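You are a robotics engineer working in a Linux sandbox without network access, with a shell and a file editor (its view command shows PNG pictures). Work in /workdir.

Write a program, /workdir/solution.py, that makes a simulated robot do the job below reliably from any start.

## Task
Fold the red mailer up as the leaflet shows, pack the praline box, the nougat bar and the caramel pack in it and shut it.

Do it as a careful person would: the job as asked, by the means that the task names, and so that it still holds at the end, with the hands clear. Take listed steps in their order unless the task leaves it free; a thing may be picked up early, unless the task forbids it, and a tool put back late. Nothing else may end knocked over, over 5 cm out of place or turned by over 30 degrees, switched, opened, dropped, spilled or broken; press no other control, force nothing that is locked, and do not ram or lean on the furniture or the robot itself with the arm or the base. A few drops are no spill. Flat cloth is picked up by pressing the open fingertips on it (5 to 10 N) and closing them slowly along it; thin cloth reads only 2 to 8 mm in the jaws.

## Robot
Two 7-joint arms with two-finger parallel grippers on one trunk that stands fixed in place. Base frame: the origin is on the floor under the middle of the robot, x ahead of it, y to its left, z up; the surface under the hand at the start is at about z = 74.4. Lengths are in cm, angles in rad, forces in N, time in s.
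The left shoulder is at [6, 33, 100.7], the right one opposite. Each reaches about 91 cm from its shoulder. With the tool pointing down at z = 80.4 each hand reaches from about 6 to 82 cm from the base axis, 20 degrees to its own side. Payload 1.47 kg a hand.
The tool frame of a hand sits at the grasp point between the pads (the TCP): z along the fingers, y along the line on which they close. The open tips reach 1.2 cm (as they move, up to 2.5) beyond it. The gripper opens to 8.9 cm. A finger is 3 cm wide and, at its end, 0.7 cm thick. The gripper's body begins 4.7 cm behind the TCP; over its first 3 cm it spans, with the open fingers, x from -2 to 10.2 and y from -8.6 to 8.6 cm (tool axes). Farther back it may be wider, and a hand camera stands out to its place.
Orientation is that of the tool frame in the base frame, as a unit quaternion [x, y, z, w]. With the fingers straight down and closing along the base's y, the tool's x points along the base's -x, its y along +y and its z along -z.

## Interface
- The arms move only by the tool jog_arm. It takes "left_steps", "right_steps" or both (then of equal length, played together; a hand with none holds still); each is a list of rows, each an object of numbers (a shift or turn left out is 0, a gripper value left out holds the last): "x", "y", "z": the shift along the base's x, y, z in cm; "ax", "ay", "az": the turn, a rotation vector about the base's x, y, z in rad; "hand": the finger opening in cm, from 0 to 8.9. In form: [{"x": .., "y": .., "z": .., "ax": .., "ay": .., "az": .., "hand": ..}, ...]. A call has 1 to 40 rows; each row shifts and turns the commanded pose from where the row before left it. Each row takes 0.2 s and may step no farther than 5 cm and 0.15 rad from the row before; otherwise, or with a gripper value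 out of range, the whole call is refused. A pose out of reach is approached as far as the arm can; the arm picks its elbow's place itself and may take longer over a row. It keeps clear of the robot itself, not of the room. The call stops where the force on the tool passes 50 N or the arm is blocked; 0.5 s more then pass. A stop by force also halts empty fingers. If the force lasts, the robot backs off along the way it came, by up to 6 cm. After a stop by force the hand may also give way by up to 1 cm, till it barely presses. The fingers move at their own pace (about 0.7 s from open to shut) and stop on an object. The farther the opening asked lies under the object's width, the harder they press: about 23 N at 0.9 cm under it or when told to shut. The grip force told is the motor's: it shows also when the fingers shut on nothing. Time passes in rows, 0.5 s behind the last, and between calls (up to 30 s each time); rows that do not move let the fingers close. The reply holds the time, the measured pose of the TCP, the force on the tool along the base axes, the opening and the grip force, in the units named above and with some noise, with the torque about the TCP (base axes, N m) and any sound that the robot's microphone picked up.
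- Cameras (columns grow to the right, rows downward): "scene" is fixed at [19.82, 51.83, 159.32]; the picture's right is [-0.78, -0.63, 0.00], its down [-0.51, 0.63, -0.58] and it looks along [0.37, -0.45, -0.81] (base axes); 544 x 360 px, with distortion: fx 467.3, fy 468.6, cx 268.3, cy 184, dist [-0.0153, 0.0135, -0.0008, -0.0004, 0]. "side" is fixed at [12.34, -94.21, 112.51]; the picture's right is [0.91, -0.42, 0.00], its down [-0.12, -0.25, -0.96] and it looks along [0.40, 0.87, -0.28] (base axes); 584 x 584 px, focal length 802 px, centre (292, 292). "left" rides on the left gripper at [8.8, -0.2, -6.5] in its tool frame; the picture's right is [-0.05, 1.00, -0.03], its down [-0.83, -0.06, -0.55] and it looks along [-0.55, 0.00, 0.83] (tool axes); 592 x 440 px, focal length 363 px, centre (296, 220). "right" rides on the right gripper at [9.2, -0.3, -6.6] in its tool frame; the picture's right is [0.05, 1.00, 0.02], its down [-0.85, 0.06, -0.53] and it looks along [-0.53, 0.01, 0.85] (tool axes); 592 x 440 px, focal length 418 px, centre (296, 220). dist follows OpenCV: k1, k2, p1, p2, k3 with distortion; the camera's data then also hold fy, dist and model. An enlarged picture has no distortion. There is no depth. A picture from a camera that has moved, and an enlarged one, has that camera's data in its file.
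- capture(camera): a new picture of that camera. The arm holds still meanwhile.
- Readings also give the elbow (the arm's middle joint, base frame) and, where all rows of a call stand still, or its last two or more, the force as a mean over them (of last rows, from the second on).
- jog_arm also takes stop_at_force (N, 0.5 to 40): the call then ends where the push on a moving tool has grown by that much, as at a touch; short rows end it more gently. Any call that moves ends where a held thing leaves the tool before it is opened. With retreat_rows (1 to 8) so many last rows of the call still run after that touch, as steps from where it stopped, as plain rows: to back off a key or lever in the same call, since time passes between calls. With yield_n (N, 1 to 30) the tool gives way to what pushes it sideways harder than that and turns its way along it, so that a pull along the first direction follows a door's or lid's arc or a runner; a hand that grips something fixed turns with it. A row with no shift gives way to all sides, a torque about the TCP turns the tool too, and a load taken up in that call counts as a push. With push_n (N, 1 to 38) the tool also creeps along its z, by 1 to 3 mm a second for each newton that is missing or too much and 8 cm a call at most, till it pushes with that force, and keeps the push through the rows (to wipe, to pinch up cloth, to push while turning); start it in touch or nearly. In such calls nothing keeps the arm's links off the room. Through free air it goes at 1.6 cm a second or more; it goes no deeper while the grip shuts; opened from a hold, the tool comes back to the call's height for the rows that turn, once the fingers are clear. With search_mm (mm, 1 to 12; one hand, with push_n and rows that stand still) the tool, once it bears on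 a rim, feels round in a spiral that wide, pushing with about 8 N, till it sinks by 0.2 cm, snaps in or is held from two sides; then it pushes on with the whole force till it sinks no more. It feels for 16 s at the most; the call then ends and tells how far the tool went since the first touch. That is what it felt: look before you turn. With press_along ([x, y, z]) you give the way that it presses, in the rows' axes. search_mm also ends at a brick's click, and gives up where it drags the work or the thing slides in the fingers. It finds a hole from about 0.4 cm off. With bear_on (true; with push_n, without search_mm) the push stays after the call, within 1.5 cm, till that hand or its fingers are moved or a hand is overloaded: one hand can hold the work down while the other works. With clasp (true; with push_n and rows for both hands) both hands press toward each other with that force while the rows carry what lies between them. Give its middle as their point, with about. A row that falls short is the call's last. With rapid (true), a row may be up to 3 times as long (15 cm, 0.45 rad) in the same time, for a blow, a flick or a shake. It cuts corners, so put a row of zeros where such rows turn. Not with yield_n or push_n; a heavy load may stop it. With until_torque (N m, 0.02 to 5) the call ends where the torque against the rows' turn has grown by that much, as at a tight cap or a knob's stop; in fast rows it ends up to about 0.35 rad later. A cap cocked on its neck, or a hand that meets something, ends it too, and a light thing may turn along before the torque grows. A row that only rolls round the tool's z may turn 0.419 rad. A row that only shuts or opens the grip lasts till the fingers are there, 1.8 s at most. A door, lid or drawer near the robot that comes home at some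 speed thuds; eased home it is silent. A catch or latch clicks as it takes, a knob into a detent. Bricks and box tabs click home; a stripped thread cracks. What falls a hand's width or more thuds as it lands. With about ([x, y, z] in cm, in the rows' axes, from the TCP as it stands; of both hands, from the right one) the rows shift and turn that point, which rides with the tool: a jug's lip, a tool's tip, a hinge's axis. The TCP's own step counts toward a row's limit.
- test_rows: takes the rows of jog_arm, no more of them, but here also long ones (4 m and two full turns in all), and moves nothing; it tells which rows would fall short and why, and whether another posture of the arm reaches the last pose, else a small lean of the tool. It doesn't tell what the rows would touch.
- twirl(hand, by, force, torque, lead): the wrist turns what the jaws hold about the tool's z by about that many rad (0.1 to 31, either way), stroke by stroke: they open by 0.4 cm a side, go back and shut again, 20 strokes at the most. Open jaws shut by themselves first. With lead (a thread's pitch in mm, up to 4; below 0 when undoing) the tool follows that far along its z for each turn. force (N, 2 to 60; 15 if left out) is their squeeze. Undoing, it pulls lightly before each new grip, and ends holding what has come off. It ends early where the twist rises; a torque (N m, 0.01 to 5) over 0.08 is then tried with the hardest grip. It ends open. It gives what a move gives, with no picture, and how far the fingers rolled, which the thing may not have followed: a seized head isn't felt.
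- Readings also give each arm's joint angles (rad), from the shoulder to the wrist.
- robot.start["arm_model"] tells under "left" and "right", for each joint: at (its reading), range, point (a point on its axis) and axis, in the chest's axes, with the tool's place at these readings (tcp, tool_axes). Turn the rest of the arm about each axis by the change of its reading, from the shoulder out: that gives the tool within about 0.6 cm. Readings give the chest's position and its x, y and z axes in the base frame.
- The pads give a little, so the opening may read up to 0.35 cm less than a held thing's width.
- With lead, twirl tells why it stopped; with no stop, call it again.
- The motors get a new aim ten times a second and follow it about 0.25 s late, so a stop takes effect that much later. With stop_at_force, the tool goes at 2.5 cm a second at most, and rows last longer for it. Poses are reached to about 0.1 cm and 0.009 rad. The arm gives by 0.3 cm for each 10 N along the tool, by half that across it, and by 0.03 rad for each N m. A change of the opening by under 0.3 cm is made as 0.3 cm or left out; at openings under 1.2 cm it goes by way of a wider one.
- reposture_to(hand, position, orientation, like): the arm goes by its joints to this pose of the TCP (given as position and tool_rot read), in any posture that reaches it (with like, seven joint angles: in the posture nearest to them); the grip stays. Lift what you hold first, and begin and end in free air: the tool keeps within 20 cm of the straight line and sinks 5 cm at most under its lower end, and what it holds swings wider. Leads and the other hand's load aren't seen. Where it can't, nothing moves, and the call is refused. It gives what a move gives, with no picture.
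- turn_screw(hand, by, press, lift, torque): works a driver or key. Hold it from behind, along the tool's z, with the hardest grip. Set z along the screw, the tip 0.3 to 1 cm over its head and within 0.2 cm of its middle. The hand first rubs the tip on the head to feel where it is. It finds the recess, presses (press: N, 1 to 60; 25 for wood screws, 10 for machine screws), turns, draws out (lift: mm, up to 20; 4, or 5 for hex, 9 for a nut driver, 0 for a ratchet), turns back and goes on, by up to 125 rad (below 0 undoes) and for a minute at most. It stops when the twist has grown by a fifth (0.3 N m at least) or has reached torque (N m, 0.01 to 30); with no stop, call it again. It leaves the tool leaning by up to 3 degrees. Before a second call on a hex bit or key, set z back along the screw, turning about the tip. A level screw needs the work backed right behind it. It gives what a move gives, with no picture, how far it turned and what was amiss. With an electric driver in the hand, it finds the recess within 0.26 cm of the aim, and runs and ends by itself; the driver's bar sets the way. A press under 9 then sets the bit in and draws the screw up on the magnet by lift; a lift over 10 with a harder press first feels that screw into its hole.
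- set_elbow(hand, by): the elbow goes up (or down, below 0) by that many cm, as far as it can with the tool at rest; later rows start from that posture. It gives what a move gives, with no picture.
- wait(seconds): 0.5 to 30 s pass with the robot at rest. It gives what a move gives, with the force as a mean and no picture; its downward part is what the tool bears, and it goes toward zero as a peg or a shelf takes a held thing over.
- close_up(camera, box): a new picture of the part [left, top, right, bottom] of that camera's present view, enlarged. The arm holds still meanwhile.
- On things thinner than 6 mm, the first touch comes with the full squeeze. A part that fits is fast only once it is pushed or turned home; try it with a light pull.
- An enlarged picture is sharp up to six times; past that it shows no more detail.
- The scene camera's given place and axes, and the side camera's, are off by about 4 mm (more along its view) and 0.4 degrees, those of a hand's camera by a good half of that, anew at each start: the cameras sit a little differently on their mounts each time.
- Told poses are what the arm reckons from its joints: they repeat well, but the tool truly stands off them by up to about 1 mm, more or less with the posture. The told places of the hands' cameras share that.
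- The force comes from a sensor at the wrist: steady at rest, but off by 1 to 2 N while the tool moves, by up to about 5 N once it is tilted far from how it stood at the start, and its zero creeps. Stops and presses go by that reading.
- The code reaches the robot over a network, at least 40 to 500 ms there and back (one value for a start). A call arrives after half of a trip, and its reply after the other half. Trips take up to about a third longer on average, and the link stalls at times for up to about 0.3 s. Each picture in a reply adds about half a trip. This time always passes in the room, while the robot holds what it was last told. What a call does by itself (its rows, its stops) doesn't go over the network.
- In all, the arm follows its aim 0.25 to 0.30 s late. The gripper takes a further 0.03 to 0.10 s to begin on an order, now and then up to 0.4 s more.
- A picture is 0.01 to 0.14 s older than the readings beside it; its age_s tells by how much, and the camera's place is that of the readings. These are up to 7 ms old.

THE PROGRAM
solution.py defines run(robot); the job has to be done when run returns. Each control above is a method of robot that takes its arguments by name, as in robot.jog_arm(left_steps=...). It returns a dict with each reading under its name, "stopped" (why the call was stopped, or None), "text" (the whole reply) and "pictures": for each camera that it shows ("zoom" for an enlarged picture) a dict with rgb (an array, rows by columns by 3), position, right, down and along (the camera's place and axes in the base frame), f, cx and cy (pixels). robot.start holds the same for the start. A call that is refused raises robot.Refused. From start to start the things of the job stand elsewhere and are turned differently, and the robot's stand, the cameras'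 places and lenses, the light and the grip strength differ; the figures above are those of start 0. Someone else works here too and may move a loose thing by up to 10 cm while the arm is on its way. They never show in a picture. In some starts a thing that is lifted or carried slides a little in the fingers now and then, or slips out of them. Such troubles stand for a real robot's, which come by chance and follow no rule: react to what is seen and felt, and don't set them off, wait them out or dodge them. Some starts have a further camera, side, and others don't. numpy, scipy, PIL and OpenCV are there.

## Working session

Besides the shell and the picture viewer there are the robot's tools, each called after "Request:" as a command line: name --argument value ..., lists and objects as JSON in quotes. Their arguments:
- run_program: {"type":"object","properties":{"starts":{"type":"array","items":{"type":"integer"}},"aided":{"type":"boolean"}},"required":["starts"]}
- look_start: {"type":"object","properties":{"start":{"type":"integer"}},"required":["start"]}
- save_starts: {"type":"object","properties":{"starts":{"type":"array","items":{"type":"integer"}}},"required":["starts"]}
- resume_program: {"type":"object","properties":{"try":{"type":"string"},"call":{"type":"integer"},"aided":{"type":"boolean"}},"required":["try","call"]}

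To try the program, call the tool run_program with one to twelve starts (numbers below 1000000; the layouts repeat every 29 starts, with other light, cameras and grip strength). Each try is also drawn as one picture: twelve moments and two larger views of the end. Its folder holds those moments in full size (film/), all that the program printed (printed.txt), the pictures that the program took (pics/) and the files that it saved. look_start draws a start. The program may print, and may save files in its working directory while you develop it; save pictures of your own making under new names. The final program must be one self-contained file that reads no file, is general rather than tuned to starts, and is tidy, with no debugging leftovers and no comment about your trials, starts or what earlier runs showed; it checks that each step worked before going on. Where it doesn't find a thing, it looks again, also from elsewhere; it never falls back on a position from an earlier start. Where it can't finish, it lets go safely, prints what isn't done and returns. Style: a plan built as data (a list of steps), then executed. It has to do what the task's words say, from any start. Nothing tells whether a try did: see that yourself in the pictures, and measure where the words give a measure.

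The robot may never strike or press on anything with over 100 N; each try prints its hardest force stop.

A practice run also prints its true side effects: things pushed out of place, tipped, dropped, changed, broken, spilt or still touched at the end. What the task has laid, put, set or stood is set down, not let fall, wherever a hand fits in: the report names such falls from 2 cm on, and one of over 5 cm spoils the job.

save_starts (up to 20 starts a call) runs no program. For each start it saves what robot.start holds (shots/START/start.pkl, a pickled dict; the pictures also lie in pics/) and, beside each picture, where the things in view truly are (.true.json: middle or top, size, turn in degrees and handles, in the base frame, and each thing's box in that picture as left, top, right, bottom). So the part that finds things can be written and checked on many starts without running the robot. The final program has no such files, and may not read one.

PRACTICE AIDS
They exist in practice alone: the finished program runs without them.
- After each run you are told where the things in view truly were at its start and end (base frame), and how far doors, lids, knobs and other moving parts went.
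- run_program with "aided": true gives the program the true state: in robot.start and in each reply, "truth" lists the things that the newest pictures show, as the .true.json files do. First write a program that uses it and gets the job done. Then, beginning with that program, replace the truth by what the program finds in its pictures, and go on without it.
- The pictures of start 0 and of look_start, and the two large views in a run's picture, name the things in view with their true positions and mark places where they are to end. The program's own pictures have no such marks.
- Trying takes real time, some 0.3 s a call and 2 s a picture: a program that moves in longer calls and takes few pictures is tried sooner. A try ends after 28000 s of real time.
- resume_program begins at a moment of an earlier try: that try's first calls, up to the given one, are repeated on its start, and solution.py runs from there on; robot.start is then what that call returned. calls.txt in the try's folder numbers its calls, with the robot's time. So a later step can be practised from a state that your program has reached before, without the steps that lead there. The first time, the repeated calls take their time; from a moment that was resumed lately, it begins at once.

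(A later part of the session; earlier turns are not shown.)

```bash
    job.travel(h, tips_at((0.2, 9.2 * h, 9.5), facing(h * V, v=5 * h), 8.9), 14)
    require(job.touch(h, -3.5 * W, 4), "the ears are not under the fingers")
    st(job, 'on ears', h)
    press = dict(push_n=10, bear_on=True, press_along=[0, 0, -1])
    job.move(h, [job.shifted(h)] * 2, **press)
    for opening in (7.5, 6, 4.5, 3.4, 2.6):
        job.move(h, [job.shifted(h, -0.06 * U, opening)] * 3, **press)
    st(job, 'drawn %.2f' % job.place(h)[2], h)


def roll_side(job, h, how):
    """Rolls the inner wall over the ears with one finger, the other backing the outer wall, and presses it home."""
    axes, out = facing(-U, u=-18), h * V
    fold = vec(2.0, 9.1 * h, 7.65)

    def at(t):
        point = fold + 4.8 * (cos(t) * W - sin(t) * out) + CARD / 2 * (cos(t) * out + sin(t) * W)
        point += np.interp(t, (70, 110, 180), (0.65, 0, -0.5)) * out
        return pad_at(point, axes, 6 if t < 90 else np.interp(t, (90, 115), (10.6, 9.5)) - point @ out, -out)

    job.holds[-h] = how
    how(job, -h)
    job.travel(h, pad_at((2.0, 19.5 * h, 10.5), axes, 6, -out))
    job.move(h, [at(t) for t in np.linspace(30, 180, 26)], 1)
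    st(job, 'rolled', h)
    job.grip(h, 1.0)
    for rock, force, rows in ((0, 16, 8), (5, 12, 4), (0, 28, 4), (2, 28, 4), (2, 28, 4), (0, 35, 4), (0, 38, 6),
                              (-4, 38, 6)):
        pose = swung(job.shifted(h), vec(0, 8.94 * h, 4), h * U, rock)
        job.move(h, [pose] * rows, push_n=force, press_along=[0, 0, -1])
        st(job, 'press %.2f' % job.place(h)[2], h)
        clicked = "click" in job.reply["text"]
        if clicked:
            break
    u, _, w = job.shifted(h)[0]
    job.move(h, [(vec(u, 8.94 * h, w + 1), axes, 3)], 0.5)
    job.move(h, [job.shifted(h, 8 * W)])
    require(clicked, "the tabs did not click home")


# ---------------------------------------------------------------- packing

def pack(job, sweet, along, u, leans):
    """Lays one of the sweets on the pile in the box, lengthwise along the given way."""
    h = RIGHT
    park(job, -h)
    park(job, h)
    job.look(h)
    centre, axis, length, width = find_sweet(job, h, sweet)

    def poses(camera, lean):
        grasp = tips_at(centre + (0.5 + 1.25 * abs(sin(lean))) * W, leaning(camera, lean), width)[0]
        spin = turn(W, bearing(along) - bearing(camera))
        return ((grasp, leaning(camera, lean), width + 1.8),
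                (vec(u, 0, job.pile) + spin @ (grasp - centre), leaning(along, lean), None))

    axis = axis * np.sign(axis @ centre)
    pick, put = max((poses(camera, lean) for camera in (axis, -axis) for lean in leans),
                    key=lambda pair: job.slack([(h, pose) for pose in pair]))
    job.travel(h, pick, 12)
    held = job.grip(h, width - 0.5)
    st(job, 'picked', h)
    require(abs(held - width) < 0.4, "it is not between the fingers")
    job.carrying = True
    job.travel(h, (vec(-2, -27, 6.5), *put[1:]), 6.5)
    job.move(h, [(vec(put[0][0], -19, 11.5), *put[1:])])
    job.view(h)
    job.travel(h, (put[0] + 0.8 * W, *put[1:]), 11.5)
    require(job.touch(h, -1.6 * W, 2), "it does not come to rest")
    st(job, 'laid %.2f' % (job.place(h)[2] - put[0][2]), h)
    job.carrying = False
    job.pile += job.place(h)[2] - put[0][2] + 1.65
    job.grip(h, width + 0.7)
    job.move(h, [job.shifted(h, 9 * W)], 1.5)
    job.view(h)


# ---------------------------------------------------------------- the lid

def shut_lid(job, h):
    """Lays the lid down, bends the tuck over the front wall, lifts it over the rim and lets it slide down behind."""
    hold(job, -h, hold_rim)
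    crease = vec(5.9, 0, RIM)

    def finger(u, _, w):
        return tips_at((u - 1.4, 2.8 * h, w), facing(U, -10, 10 * h), 0)

    def on_lid(angle):
        return tips_at(on_arc(crease, U, 7, 90 + angle) + vec(0.7, -4.5 * h, 0.65), facing(-h * V, v=-25 * h), 0)

    job.travel(h, finger(11, 0, 22.5), 29)
    arc = [finger(*on_arc(crease + vec(2.8, 0, 0.4), U, *at)) for at in np.linspace((15.5, 85), (16.3, 140), 12)]
    require(not job.move(h, arc + [finger(-6.5, 0, 15.5), finger(-8.2, 0, 9)], 1.5, stop_at_force=6),
            "a wing catches on the rim")
    st(job, 'down', h)
    for u, w in ((-9.2, 5), (-9.0, 2.0), (-7.4, 2.6), (-7.2, 7.9), (-4.7, 7.9)):
        require(not job.move(h, [finger(u, 0, w)], 0.5, stop_at_force=25), "the tuck does not bend")
        st(job, str((u, w)), h)
    require(job.touch(h, -1.5 * W), "the front wall is not under the finger")
    job.bear_down(h, 15)
    st(job, 'horn', h)
    del job.holds[-h]
    job.travel(-h, on_lid(35), 16)
    job.move(-h, [on_lid(t) for t in np.linspace(35, 66, 8)], 0.5, stop_at_force=8)
    st(job, 'in', -h)
    job.move(h, [job.shifted(h, vec(0, 0, 1.2)), job.shifted(h, vec(-3, 0, 3))], 0.5)
    park(job, h)
    require(not job.move(-h, [on_lid(t) for t in np.linspace(66, 86, 6)], 0.5, stop_at_force=12), "the lid sticks")
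    job.touch(-h, -0.9 * W, 6)
    st(job, 'home %.2f' % (job.place(-h)[2] - on_lid(90)[0][2]), -h)
    job.wait(10)
    park(job, -h)
    job.look(h)
    job.look(-h)

E
cat > dev/plan.py <<'E'

# ---------------------------------------------------------------- the plan

PLAN = [
    ("find the flat mailer", find_blank, ()),
    ("bring it within reach", slide_blank, ()),
    ("raise the front wall", raise_wall, (FRONT,)),
    ("raise the back wall", raise_wall, (BACK,)),
    ("fold the right back ear in", fold_ear, (RIGHT, BACK)),
    ("fold the right front ear in", fold_ear, (RIGHT, FRONT)),
    ("fold the left back ear in", fold_ear, (LEFT, BACK)),
    ("fold the left front ear in", fold_ear, (LEFT, FRONT)),
    ("raise the left side wall", raise_side, (LEFT, hold_base)),
    ("roll the left inner wall in", roll_side, (LEFT, hold_ears)),
    ("raise the right side wall", raise_side, (RIGHT, hold_floor)),
    ("roll the right inner wall in", roll_side, (RIGHT, hold_rim)),
    ("pack the praline box", pack, ("praline box", -U, 0.25, (12,))),
    ("pack the nougat bar", pack, ("nougat bar", -V, -1.1, (0, 10, -10, 20, -20))),
    ("pack the caramel pack", pack, ("caramel pack", -V, -1.1, (0, 10, -10, 20, -20))),
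    ("fold the left wing in", fold_wing, (LEFT,)),
    ("fold the right wing in", fold_wing, (RIGHT,)),
    ("shut the lid", shut_lid, (RIGHT,)),
]
E
cat > dev/stub.py <<'E'
import pickle,builtins,traceback
np.set_printoptions(precision=2,suppress=True,linewidth=200)
_f=open('log.txt','w')
def log(*k): builtins.print(*k,file=_f,flush=True)
HALF=[(-12.8,0),(-12.8,9),(-12.5,12),(-11.1,14.45),(-6.05,14.45),(-5.33,23.65),(5.33,23.65),(6.05,14.45),(21.6,14.1),(30.4,7.7)]
OUTLINE=np.array([(u,v*s,0) for u,v in HALF for s in(1,-1)])
def _T(a):
    a.seen.update({t['name']:t for t in a.reply.get('truth',[])})
    return {t['name']:t for t in a.reply.get('truth',[])}
def ang(a):
    T={''.join(w[0] for w in n.split()[2:]).upper():t['now'] for n,t in _T(a).items() if 'now' in t and 'mailer' in n}
    return ' '.join('%s=%.0f'%(n,T[n]) for n in sorted(T) if abs(T[n])>2.6 and (abs(T[n]-90)>4.6 or n in('L','TF','LLW','RLW')))
def where(a):
    m=_T(a).get('red mailer')
    if not m: return ''
    return '%s %.0f/%.0f'%(a.frame.from_base(m['centre']).round(1),(m['yaw']+90-a.frame.yaw+90)%180-90,m['tilt'])
def st(a,name,*hs,idle=0):
    log(' ',name,' '.join('%s F%s w%.2f'%(NAME[h][0],(a.force(h)-idle).round(1),a.width(h)) for h in hs),where(a),ang(a))
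class Spy:
    def __init__(s,r): s.r=r; s.start=r.start; s.Refused=r.Refused; s.n=0
    def __getattr__(s,k):
        def f(**w):
            rep=getattr(s.r,k)(**w); s.n+=1
            extra=[l[:260] for l in rep['text'].split('\n') if not l.startswith(('t:','left_','right_','chest','left joints','right joints')) and 'as much as was asked' not in l]
            if extra and k!='capture' or k=='reposture_to': log('   !',s.n,k,extra)
            return rep
        return f
class Job(Arms):
    def __init__(s,robot):
        super().__init__(Spy(robot),Frame((48,12,74.2),0)); s.holds={}; s.raised=set(); s.pile=CARD; s.seen={}; s.pics=[]; s.step=''; _T(s)
    def view(s,h):
        s.reply=s.robot.capture(camera=NAME[h]); p=dict(s.reply['pictures'][NAME[h]]); _T(s)
        s.pics.append(dict(pic=p,h=h,step=s.step,raised=set(s.raised),truth=dict(s.seen),frame=(s.frame.origin,s.frame.yaw),tool=s.measured(h),width=s.width(h),carry=s.carrying))
    def spot_blank(s,h):
        s.view(h); m=s.seen['red mailer']; s.frame=Frame((*m['centre'][:2],m['foot_top_z'][0]),m['yaw']%180-90); return True
    def calibrate(s,views): pass
    def look(s,h):
        s.view(h); m=s.seen['red mailer']; st(s,'look'); old=s.frame
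        s.frame=Frame((*m['centre'][:2],old.origin[2]),m['yaw']%180-90); return np.linalg.norm(s.frame.origin-old.origin)
def find_sweet(job,h,name):
    def get():
        t=job.seen[name]; c=job.frame.from_base(t['centre'])*(1,1,0); l,w,_=t['size']; ax=heading(t['yaw']-job.frame.yaw)
        if l<w: l,w,ax=w,l,np.cross(W,ax)
        log('  item',c,l,w,t['yaw']); return c,ax,l,w
    job.travel(h,overhead(job,h,job.frame.from_base((48,-20,0)),55)); job.view(h)
    job.travel(h,overhead(job,h,get()[0],26)); job.view(h)
    return get()
def run(robot):
    job=Job(robot)
    try:
        for what,step,args in PLAN:
            job.step=what; log('==',what,job.robot.n,round(job.reply['t']))
            for attempt in range(3):
                try: step(job,*args); break
                except Trouble as e:
                    st(job,'TROUBLE %s'%e,LEFT,RIGHT); builtins.print(what,str(e)[:70])
                    if step is not pack or attempt==2: raise
                    job.carrying=False; job.grip(RIGHT,7)
        builtins.print('done',where(job),ang(job))
    except Exception as e:
        builtins.print('STOP',job.step,repr(e)[:200]); log(traceback.format_exc()[-700:],job.joints(1),job.joints(-1))
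        for c in('side','scene'):
            try: robot.capture(camera=c)
            except Exception: pass
    pickle.dump(job.pics,open('pics.pkl','wb'))
E
cat > dev/mk <<'E'
#!/bin/bash
cd /workdir/dev; cat core.py fold.py plan.py stub.py $1 > ../solution.py
E
cat > dev/emu.py <<'E'
# kinematic dry run of the whole plan on the known layouts
import sys,os,json,glob; sys.path.insert(0,'/workdir/dev'); os.chdir('/tmp')
from kin import *
from feas import clear
S={}; exec(''.join(open('/workdir/dev/%s.py'%n).read() for n in('core','fold','plan','stub')),S)
S['require']=lambda *k:None
def touch(s,h,by,force=3,step=.1): s.move(h,[s.shifted(h,np.array(by)*0.5)]); return True
S['Arms'].touch=touch; S['has_card']=lambda *k:True
class Mock:
    Refused=Exception
    def __init__(m,s,lay=None):
        d=pickle.load(open(f'/workdir/shots/{s}/start.pkl','rb')); m.K=arms(s); m.q={h:np.array([d[n+'_joint angles']]) for h,n in S['NAME'].items()}
        m.T={}
        for f in glob.glob(f'/workdir/shots/{s}/pics/*.true.json'):
            for t in json.load(open(f))['things']: m.T[t['name']]=t
        if lay: m.T['red mailer']['centre'][:2]=lay[:2]; m.T['red mailer']['yaw']=lay[2]-90
        m.aim={h:[x[0] for x in m.K[h].fk(m.q[h])[:2]] for h in m.q}; m.t=0; m.bad={}; m.job=None; m.rep=0
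        m.start={**d,**m.reply()}
    def reply(m):
        r=dict(stopped=None,text='t: click',t=m.t,truth=list(m.T.values()),pictures={'left':{},'right':{}})
        for h,n in S['NAME'].items():
            r.update({n+'_position':m.aim[h][0],n+'_tool_rot':Rot.from_matrix(m.aim[h][1]).as_quat(),n+'_width':0.3,n+'_wrist_force':[0,0,0],n+'_joint angles':m.q[h][0]})
        return r
    def jog_arm(m,left_steps=(),right_steps=(),**o):
        m.t+=0.7+0.2*max(len(left_steps),len(right_steps))
        for h,rows in((1,left_steps),(-1,right_steps)):
            k=m.K[h]
            for r in rows:
                d=np.array([r[c] for c in'xyz']); w=np.array([r['a'+c] for c in'xyz']); assert np.linalg.norm(d)<5 and np.linalg.norm(w)<0.15
                if 'stop_at_force' in o: m.t+=max(0,np.linalg.norm(d)/2.5-0.2)
                m.aim[h]=[m.aim[h][0]+d,Rot.from_rotvec(w).as_matrix()@m.aim[h][1]]
                q,e=k.step(m.q[h],*m.aim[h],n=4,lam=0.004,mx=0.3)
                if e[0]>0.1: q,e=k.step(q,*m.aim[h],n=60,lam=0.004,mx=0.1)
                m.q[h]=q; lim=np.minimum(q-k.rng[:,0],k.rng[:,1]-q)[0]; c=clear(k,q)[0]
                key=(m.job.step.replace('the ','')[:20],'LR'[h<0])
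                if e[0]>0.15: m.bad.setdefault(key,set()).add('X')
                if lim.min()<0.05: m.bad.setdefault(key,set()).add('j%d'%(lim.argmin()+1))
                if c<13.5: m.bad.setdefault(key,set()).add('c')
        return m.reply()
    def reposture_to(m,hand,position,orientation,like):
        h=1 if hand=='left' else -1; m.q[h],e=m.K[h].step(np.array([like]),*m.aim[h],n=30,lam=0.01); m.rep+=1; m.t+=3; return m.reply()
    def wait(m,seconds): m.t+=seconds; return m.reply()
    def capture(m,camera): return m.reply()
def go(s,lay=None):
    m=Mock(s,lay); job=m.job=S['Job'](m); ways=[]
    S['st']=lambda a,n,*k,**w: ways.append(n[4:].replace(', ',',')) if n.startswith('way') else None
    for what,step,args in S['PLAN']:
        job.step=what; f=job.frame; step(job,*args)
        if step is S['slide_blank'] and np.linalg.norm(f.origin-job.frame.origin)+abs(f.yaw-job.frame.yaw)>0.1:
            m.T['red mailer']['centre'][:2]=job.frame.origin[:2]; m.T['red mailer']['yaw']=job.frame.yaw-90; ways.append('->%s %.0f'%(job.frame.origin[:2].round(),job.frame.yaw))
    print(s,lay or LAY[s],'t=%d rep=%d'%(m.t,m.rep),*ways,'\n     ',' '.join('[%s %s %s]'%(*k,','.join(sorted(v))) for k,v in m.bad.items()),flush=True)
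if __name__=='__main__':
    for s in(map(int,sys.argv[1:]) if len(sys.argv)>1 else LAY): go(s)
E
time python3 dev/emu.py
```

```text
0 (42.8, 3.3, 3) t=811 rep=3 (-1,15,60,0) 3.8 (1,15,60,39) 4.0 
      [raise back wall L X,j6,j7] [pack caramel pack R X,c,j4]
1 (34.1, 10.9, -30) t=830 rep=4 ->[34. 10.] -15 (-1,45,90,10) 4.0 (-1,15,60,39) 4.0 
      [bring it within reac R X,j3,j7] [raise front wall R j5] [raise back wall R X,j1,j5] [fold right front ear R X,j1] [pack praline box R X,c,j1,j2,j4] [pack nougat bar R X,c,j1,j2,j4,j7] [pack caramel pack R j7]
2 (40.9, 18.4, 0) t=818 rep=5 (-1,45,90,10) 4.0 (1,15,60,39) 4.0 
      [raise front wall R X,j6] [fold left front ear  L j1] [roll left inner wall L j7] [pack praline box R X,c,j4] [pack nougat bar R X,j1,j7] [pack caramel pack R X,j1,j7] [shut lid R j1]
3 (49.6, 13, 12) t=818 rep=2 (-1,25,60,0) 4.0 (1,35,80,39) 4.0 
      [raise back wall L X,j6,j7] [pack caramel pack R j4]
4 (56.7, 24.1, -47) t=849 rep=8 ->[52. 20.] -24 (1,25,60,25) 4.0 (1,15,60,39) 2.0 
      [bring it within reac R j7] [raise front wall R X,j7] [raise back wall R j5] [fold left back ear i L X,j2,j4] [fold left front ear  L X,j2,j4] [raise left side wall L X,j2,j4] [pack nougat bar R X] [fold right wing in R j7] [shut lid R j7]
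5 (44.7, 23.1, -15) t=793 rep=5 (1,25,60,10) 4.0 (1,15,60,39) 4.0 
      [raise front wall R X,j7] [raise back wall R j5] [fold right wing in R j7] [shut lid R j7]
6 (44.1, 17.1, 0) t=808 rep=3 (-1,35,80,10) 4.0 (1,15,60,39) 4.0 
      
7 (48.7, 26.7, 8) t=825 rep=3 (-1,35,70,39) 4.0 (1,35,80,39) 3.7 
      [roll left inner wall L j7] [pack nougat bar R X] [pack caramel pack R X,j1,j2] [fold left wing in R X,j1] [fold right wing in R X,j1] [fold right wing in L j7] [shut lid L j7] [shut lid R X]
8 (51.7, 10.4, -3) t=802 rep=4 (1,15,60,25) 4.0 (1,15,60,39) 4.0 
      [raise front wall R X,j3,j7] [roll left inner wall L X,j7] [raise right side wal L j7]
9 (43.8, 24.8, 19) t=854 rep=4 (-1,45,80,0) 3.5 (1,35,80,39) 2.2 
      [raise front wall R X,j4] [raise back wall R X,j2,j4] [raise back wall L X,j5] [fold right back ear  R X,j2,j4] [fold right front ear R X,j1,j2,j4] [fold left back ear i R X,j1] [roll left inner wall R X,j1] [raise right side wal R X,j1,j2] [pack nougat bar R X,j1] [pack caramel pack R X,c,j1,j4] [fold left wing in R X,j1] [fold right wing in R X,j1] [shut lid R X]
10 (37.6, 21.8, 3) t=809 rep=2 (-1,45,90,0) 3.7 (1,35,60,39) 4.0 
      [raise front wall L j4] [raise back wall R j5] [pack nougat bar R X,j1] [pack caramel pack R X,j1,j7]
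11 (47.9, 18.8, -3) t=792 rep=3 (1,15,60,25) 4.0 (1,15,60,39) 4.0 
      [raise front wall R X,j7] [pack nougat bar R X,j1] [pack caramel pack R X,j1,j7] [fold right wing in L j7] [shut lid L j7]
12 (34.3, 18.2, 3) t=837 rep=4 ->[36. 18.] 1 (-1,45,90,0) 3.5 (1,35,60,39) 3.6 
      [raise front wall L j4] [pack caramel pack R X,j1] [fold left wing in R X,j1] [fold right wing in R j7] [shut lid R j1]
13 (52, 21.2, -2) t=803 rep=4 (1,25,60,39) 4.0 (1,15,60,39) 3.4 
      [roll left inner wall L X,j7] [raise right side wal L X,j7] [fold right wing in L X,j7] [shut lid L X,j7] [shut lid R X,j2,j4]
14 (36.1, 13.7, -22) t=798 rep=2 (-1,35,80,39) 4.0 (1,15,60,39) 4.0 
      [raise front wall R X,j7] [raise back wall R X,j5,j7] [fold right front ear R X,j5,j7] [pack praline box R X,c,j2,j4] [pack nougat bar R j7] [pack caramel pack R j1,j7] [fold right wing in R X,j7]
real	1m11.860s
user	1m10.795s
sys	0m0.231s
```

```bash
cd /workdir; ls; ls dev dev/old; wc -l dev/*.py; cat dev/mk; cat dev/core.py
```

```text
dev
pics
runs
shots
solution.py
start0
dev:
core.py
dbg.py
e1.py
e2.py
e3.py
e4.py
e5.py
e6.py
emu.py
feas.py
fold.py
fold_old.py
geo.py
kin.py
lib0.py
mk
mont.py
old
ortho.py
p
plan.py
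stub.py

dev/old:
core.py
dbg.py
fold.py
  270 dev/core.py
   33 dev/dbg.py
   28 dev/e1.py
   21 dev/e2.py
   16 dev/e3.py
   14 dev/e4.py
   10 dev/e5.py
   30 dev/e6.py
   53 dev/emu.py
   38 dev/feas.py
  426 dev/fold.py
  101 dev/fold_old.py
   17 dev/geo.py
   41 dev/kin.py
   80 dev/lib0.py
   14 dev/mont.py
   23 dev/ortho.py
   23 dev/plan.py
   65 dev/stub.py
 1303 total
#!/bin/bash
cd /workdir/dev; cat core.py fold.py plan.py stub.py $1 > ../solution.py
"""Folds the red mailer up, packs the three sweets in it and shuts it.

Places are given in the mailer's frame, in cm and degrees: the origin is on the table under the middle of the
base, u points to the lid, v to the left and w up. A pose is the TCP's place, the tool's axes and the opening.
"""
import itertools
import re

import cv2
import numpy as np
from scipy import ndimage
from scipy.optimize import least_squares
from scipy.spatial.transform import Rotation as Rot

U, V, W = np.eye(3)
LEFT, RIGHT = 1, -1
BACK, FRONT = 1, -1
NAME = {LEFT: "left", RIGHT: "right"}
CARD = 0.3
RIM = 7.05
WIDE = 8.6
CRUISE = 24


class Trouble(Exception):
    """A step did not work."""


def require(condition, complaint):
    if not condition:
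        raise Trouble(complaint)


# ---------------------------------------------------------------- geometry

def vec(*v):
    return np.array(v, float)


def unit(v):
    return np.asarray(v, float) / np.linalg.norm(v, axis=-1, keepdims=True)


def sin(deg):
    return np.sin(np.radians(deg))


def cos(deg):
    return np.cos(np.radians(deg))


def heading(deg):
    return vec(cos(deg), sin(deg), 0)


def bearing(v):
    return np.degrees(np.arctan2(v[1], v[0]))


def turn(axis, deg):
    return Rot.from_rotvec(unit(axis) * np.radians(deg)).as_matrix()


def on_arc(hinge, out, radius, angle):
    return hinge + radius * (cos(angle) * out + sin(angle) * W)


def swung(pose, hinge, axis, angle):
    """The pose turned about a crease."""
    spin = turn(axis, angle)
    return hinge + spin @ (pose[0] - hinge), spin @ pose[1], pose[2]


def facing(camera, u=0.0, v=0.0):
    """Tool axes with the fingers down and the camera on the given side; the wrist leans by u and v degrees."""
    x = unit(camera)
    down = np.column_stack([x, np.cross(-W, x), -W])
    if abs(x[0]) > abs(x[1]):
        return turn(U, -v) @ turn(V, u) @ down
    return turn(V, u) @ turn(U, -v) @ down


def leaning(camera, lean):
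    """Tool axes with the wrist leaning toward the camera's side."""
    return turn(np.cross(W, camera), lean) @ facing(camera)


def tip_reach(opening):
    """How far the fingertips stand beyond the TCP: the fingers swing on links."""
    return np.sqrt(5.5 ** 2 - (opening / 2 - 0.9) ** 2) - 3.0


def tips_at(point, axes, opening):
    """The pose that puts the point midway between the fingertips there."""
    return np.asarray(point, float) - tip_reach(opening) * axes[:, 2], axes, opening


def pad_offset(axes, opening, side):
    """From the TCP to the end of the pad on the given side, at the height of that finger's lowest corner."""
    corner = 1.25 * abs(axes[2, 0]) + 0.35 * (1 - np.hypot(axes[2, 1], axes[2, 2]))
    return tip_reach(opening) * axes[:, 2] + np.sign(axes[:, 1] @ side) * opening / 2 * axes[:, 1] - corner * W


def pad_at(point, axes, opening, side):
    return np.asarray(point, float) - pad_offset(axes, opening, side), axes, opening


class Frame:
    """A level frame that stands in the base frame."""

    def __init__(self, origin, yaw):
        self.origin, self.yaw, self.axes = np.array(origin, float), yaw, turn(W, yaw)

    def to_base(self, points):
        return self.origin + np.asarray(points) @ self.axes.T

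    def from_base(self, points):
        return (np.asarray(points) - self.origin) @ self.axes

    def moved(self, u, v, yaw, w=0.0):
        return Frame(self.to_base((u, v, w)), self.yaw + yaw)


# ---------------------------------------------------------------- the arms

class Arms:
    """Both arms, moved by poses in the mailer's frame."""

    def __init__(self, robot, frame):
        self.robot, self.reply, self.frame = robot, robot.start, frame
        self.aim = {h: self.measured(h) for h in NAME}
        self.shoulders = {h: np.add(robot.start["chest position"], robot.start["arm_model"][NAME[h]]["point"][0])
                          for h in NAME}
        self.carrying = False

    def measured(self, h):
        return (np.array(self.reply[NAME[h] + "_position"], float),
                Rot.from_quat(self.reply[NAME[h] + "_tool_rot"]).as_matrix())

    def place(self, h):
        return self.frame.from_base(self.measured(h)[0])

    def width(self, h):
        return self.reply[NAME[h] + "_width"]

    def joints(self, h):
        return self.reply[NAME[h] + "_joint angles"]

    def force(self, h):
        return np.array(self.reply[NAME[h] + "_wrist_force"], float) @ self.frame.axes

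    def shoulder(self, h):
        return self.frame.from_base(self.shoulders[h])

    def shifted(self, h, by=(0, 0, 0), opening=None):
        """The pose that was last asked for, shifted."""
        point, axes = self.aim[h]
        return self.frame.from_base(point) + by, self.frame.axes.T @ axes, opening

    def slack(self, poses, frame=None):
        """The cm left, at the worst of these (hand, pose) pairs, before an arm is stretched out or folded up."""
        spare = [4.0]
        for h, (point, axes, _) in poses:
            wrist = (point - (frame or self.frame).from_base(self.shoulders[h])) @ axes - 24.7 * W
            span = np.hypot(wrist[2], np.hypot(*wrist[:2]) - 7.6)
            spare += [0.7 * (span - 14), 64.5 - span]
        return min(spare)

    def spread(self, h, path, step):
        """Fills a path in with poses no farther apart than the step, or than a row may turn."""
        point, axes, _ = self.shifted(h)
        poses = []
        for goal, tool, opening in path:
            spin = Rot.from_matrix(tool @ axes.T).as_rotvec()
            n = int(max(np.linalg.norm(goal - point) / step, np.linalg.norm(spin) / 0.145) - 1e-6) + 1
            poses += [(point + t * (goal - point), Rot.from_rotvec(t * spin).as_matrix() @ axes, opening)
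                      for t in np.arange(1, n + 1) / n]
            point, axes = goal, tool
        return [(self.frame.to_base(point), self.frame.axes @ axes, opening) for point, axes, opening in poses]

    def rows(self, h, poses):
        point, axes = self.aim[h]
        rows = []
        for goal, tool, opening in poses:
            change = np.r_[goal - point, Rot.from_matrix(tool @ axes.T).as_rotvec()]
            rows.append(dict(zip(("x", "y", "z", "ax", "ay", "az"), map(float, change))))
            if opening is not None:
                rows[-1]["hand"] = float(np.clip(opening, 0, 8.9))
            point, axes = goal, tool
        return rows

    def move_both(self, paths, step=3.0, **options):
        """Plays the paths together; tells whether a touch ended them early."""
        poses = {h: self.spread(h, path, step) for h, path in paths.items()}
        total = max(map(len, poses.values()))
        for done in range(0, total, 40):
            batch = {h: (path + path[-1:] * total)[done:min(done + 40, total)] for h, path in poses.items()}
            self.reply = self.robot.jog_arm(**{NAME[h] + "_steps": self.rows(h, batch[h]) for h in batch}, **options)
            why, short = self.reply["stopped"], "out of reach" in self.reply["text"]
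            for h in batch:
                self.aim[h] = self.measured(h) if why or short or "push_n" in options else batch[h][-1][:2]
            require(not short, "a pose is out of reach")
            if why and "left the tool" in why and not self.carrying:
                row = done + int(re.search(r"row (\d+)", why).group(1))
                rest = {h: [(self.frame.from_base(point), self.frame.axes.T @ axes, opening)
                            for point, axes, opening in path[min(row, len(path)) - 1:]] for h, path in poses.items()}
                return self.move_both(rest, step, **options)
            if why:
                require("as much as was asked" in why, why)
                return True
        return False

    def move(self, h, path, step=3.0, **options):
        return self.move_both({h: path}, step, **options)

    def touch(self, h, by, force=3.0, step=0.1):
        """Creeps by that shift till the hand meets something; tells whether it did."""
        return self.move(h, [self.shifted(h, by)], step, stop_at_force=force)

    def grip(self, h, opening):
        self.move(h, [self.shifted(h, opening=opening)] * 2)
        return self.width(h)

    def bear_down(self, h, force):
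        """Keeps pressing straight down, with the sideways strain taken out."""
        press = dict(push_n=force, bear_on=True, press_along=[0, 0, -1])
        idle = self.force(h)
        self.move(h, [self.shifted(h)] * 3, **press)
        strain = (self.force(h) - idle) * (1, 1, 0)
        self.move(h, [self.shifted(h, strain / 15)] * 3, **press)

    def wait(self, seconds):
        self.reply = self.robot.wait(seconds=seconds)

    def lean_and_roll(self, h, point, axes):
        """Splits tool axes into a lean from straight down, the arm's bearing and the camera's bearing from that."""
        swing = np.cross(-W, axes[:, 2])
        lean = swing / max(np.linalg.norm(swing), 1e-9) * np.arccos(np.clip(-axes[2, 2], -1, 1))
        outward = bearing(point - 27 * axes[:, 2] - self.shoulder(h))
        roll = bearing(Rot.from_rotvec(-lean).apply(axes[:, 0])) - outward
        return lean, outward, (roll + 180) % 360 - 180

    def travel(self, h, pose, height=CRUISE):
        """Rises to that height, crosses over, rolling the way that the wrist allows, and feels its way down."""
        (point, axes, _), (goal, tool, opening) = self.shifted(h), pose
        lean0, out0, roll0 = self.lean_and_roll(h, point, axes)
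        lean1, out1, roll1 = self.lean_and_roll(h, goal, tool)
        roll0 += 360 * np.round((h * np.degrees(self.joints(h)[4] + self.joints(h)[6]) - roll0) / 360)
        start = np.r_[point[:2], max(point[2], height), lean0, out0 + roll0]
        end = np.r_[goal[:2], max(goal[2], height), lean1, out1 + roll1]
        spin = np.hypot(end[6] - start[6], np.degrees(np.linalg.norm(lean1 - lean0)))
        n = int(max(spin / 7.5, np.linalg.norm(end[:3] - start[:3]) / 4.4)) + 2
        path = [(s[:3], Rot.from_rotvec(s[3:6]).as_matrix() @ facing(heading(s[6])), opening if i else None)
                for i, s in enumerate(np.linspace(start, end, n))]
        if goal[2] >= height:
            self.move(h, path, 4.5)
            return
        self.move(h, path + [(vec(*goal[:2], np.clip(goal[2] + 2, 11, height)), tool, opening)], 4.5)
        require(not self.move(h, [pose], 1, stop_at_force=10), "something is in the hand's way")

    def unwind(self, h):
        """Brings the elbow back over the line from shoulder to hand, where it has strayed."""
        if abs(self.joints(h)[2]) > 0.9 or abs(self.joints(h)[4]) > 1.2:
            _, outward, roll = self.lean_and_roll(h, *self.shifted(h)[:2])
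            like = [-h * np.radians(outward + self.frame.yaw), 0, 0, 2.2, 0, 1.1, h * np.radians(roll)]
            point, axes = self.aim[h]
            self.reply = self.robot.reposture_to(hand=NAME[h], position=point.tolist(), like=list(map(float, like)),
                                                 orientation=Rot.from_matrix(axes).as_quat().tolist())
            self.aim[h] = self.measured(h)
```

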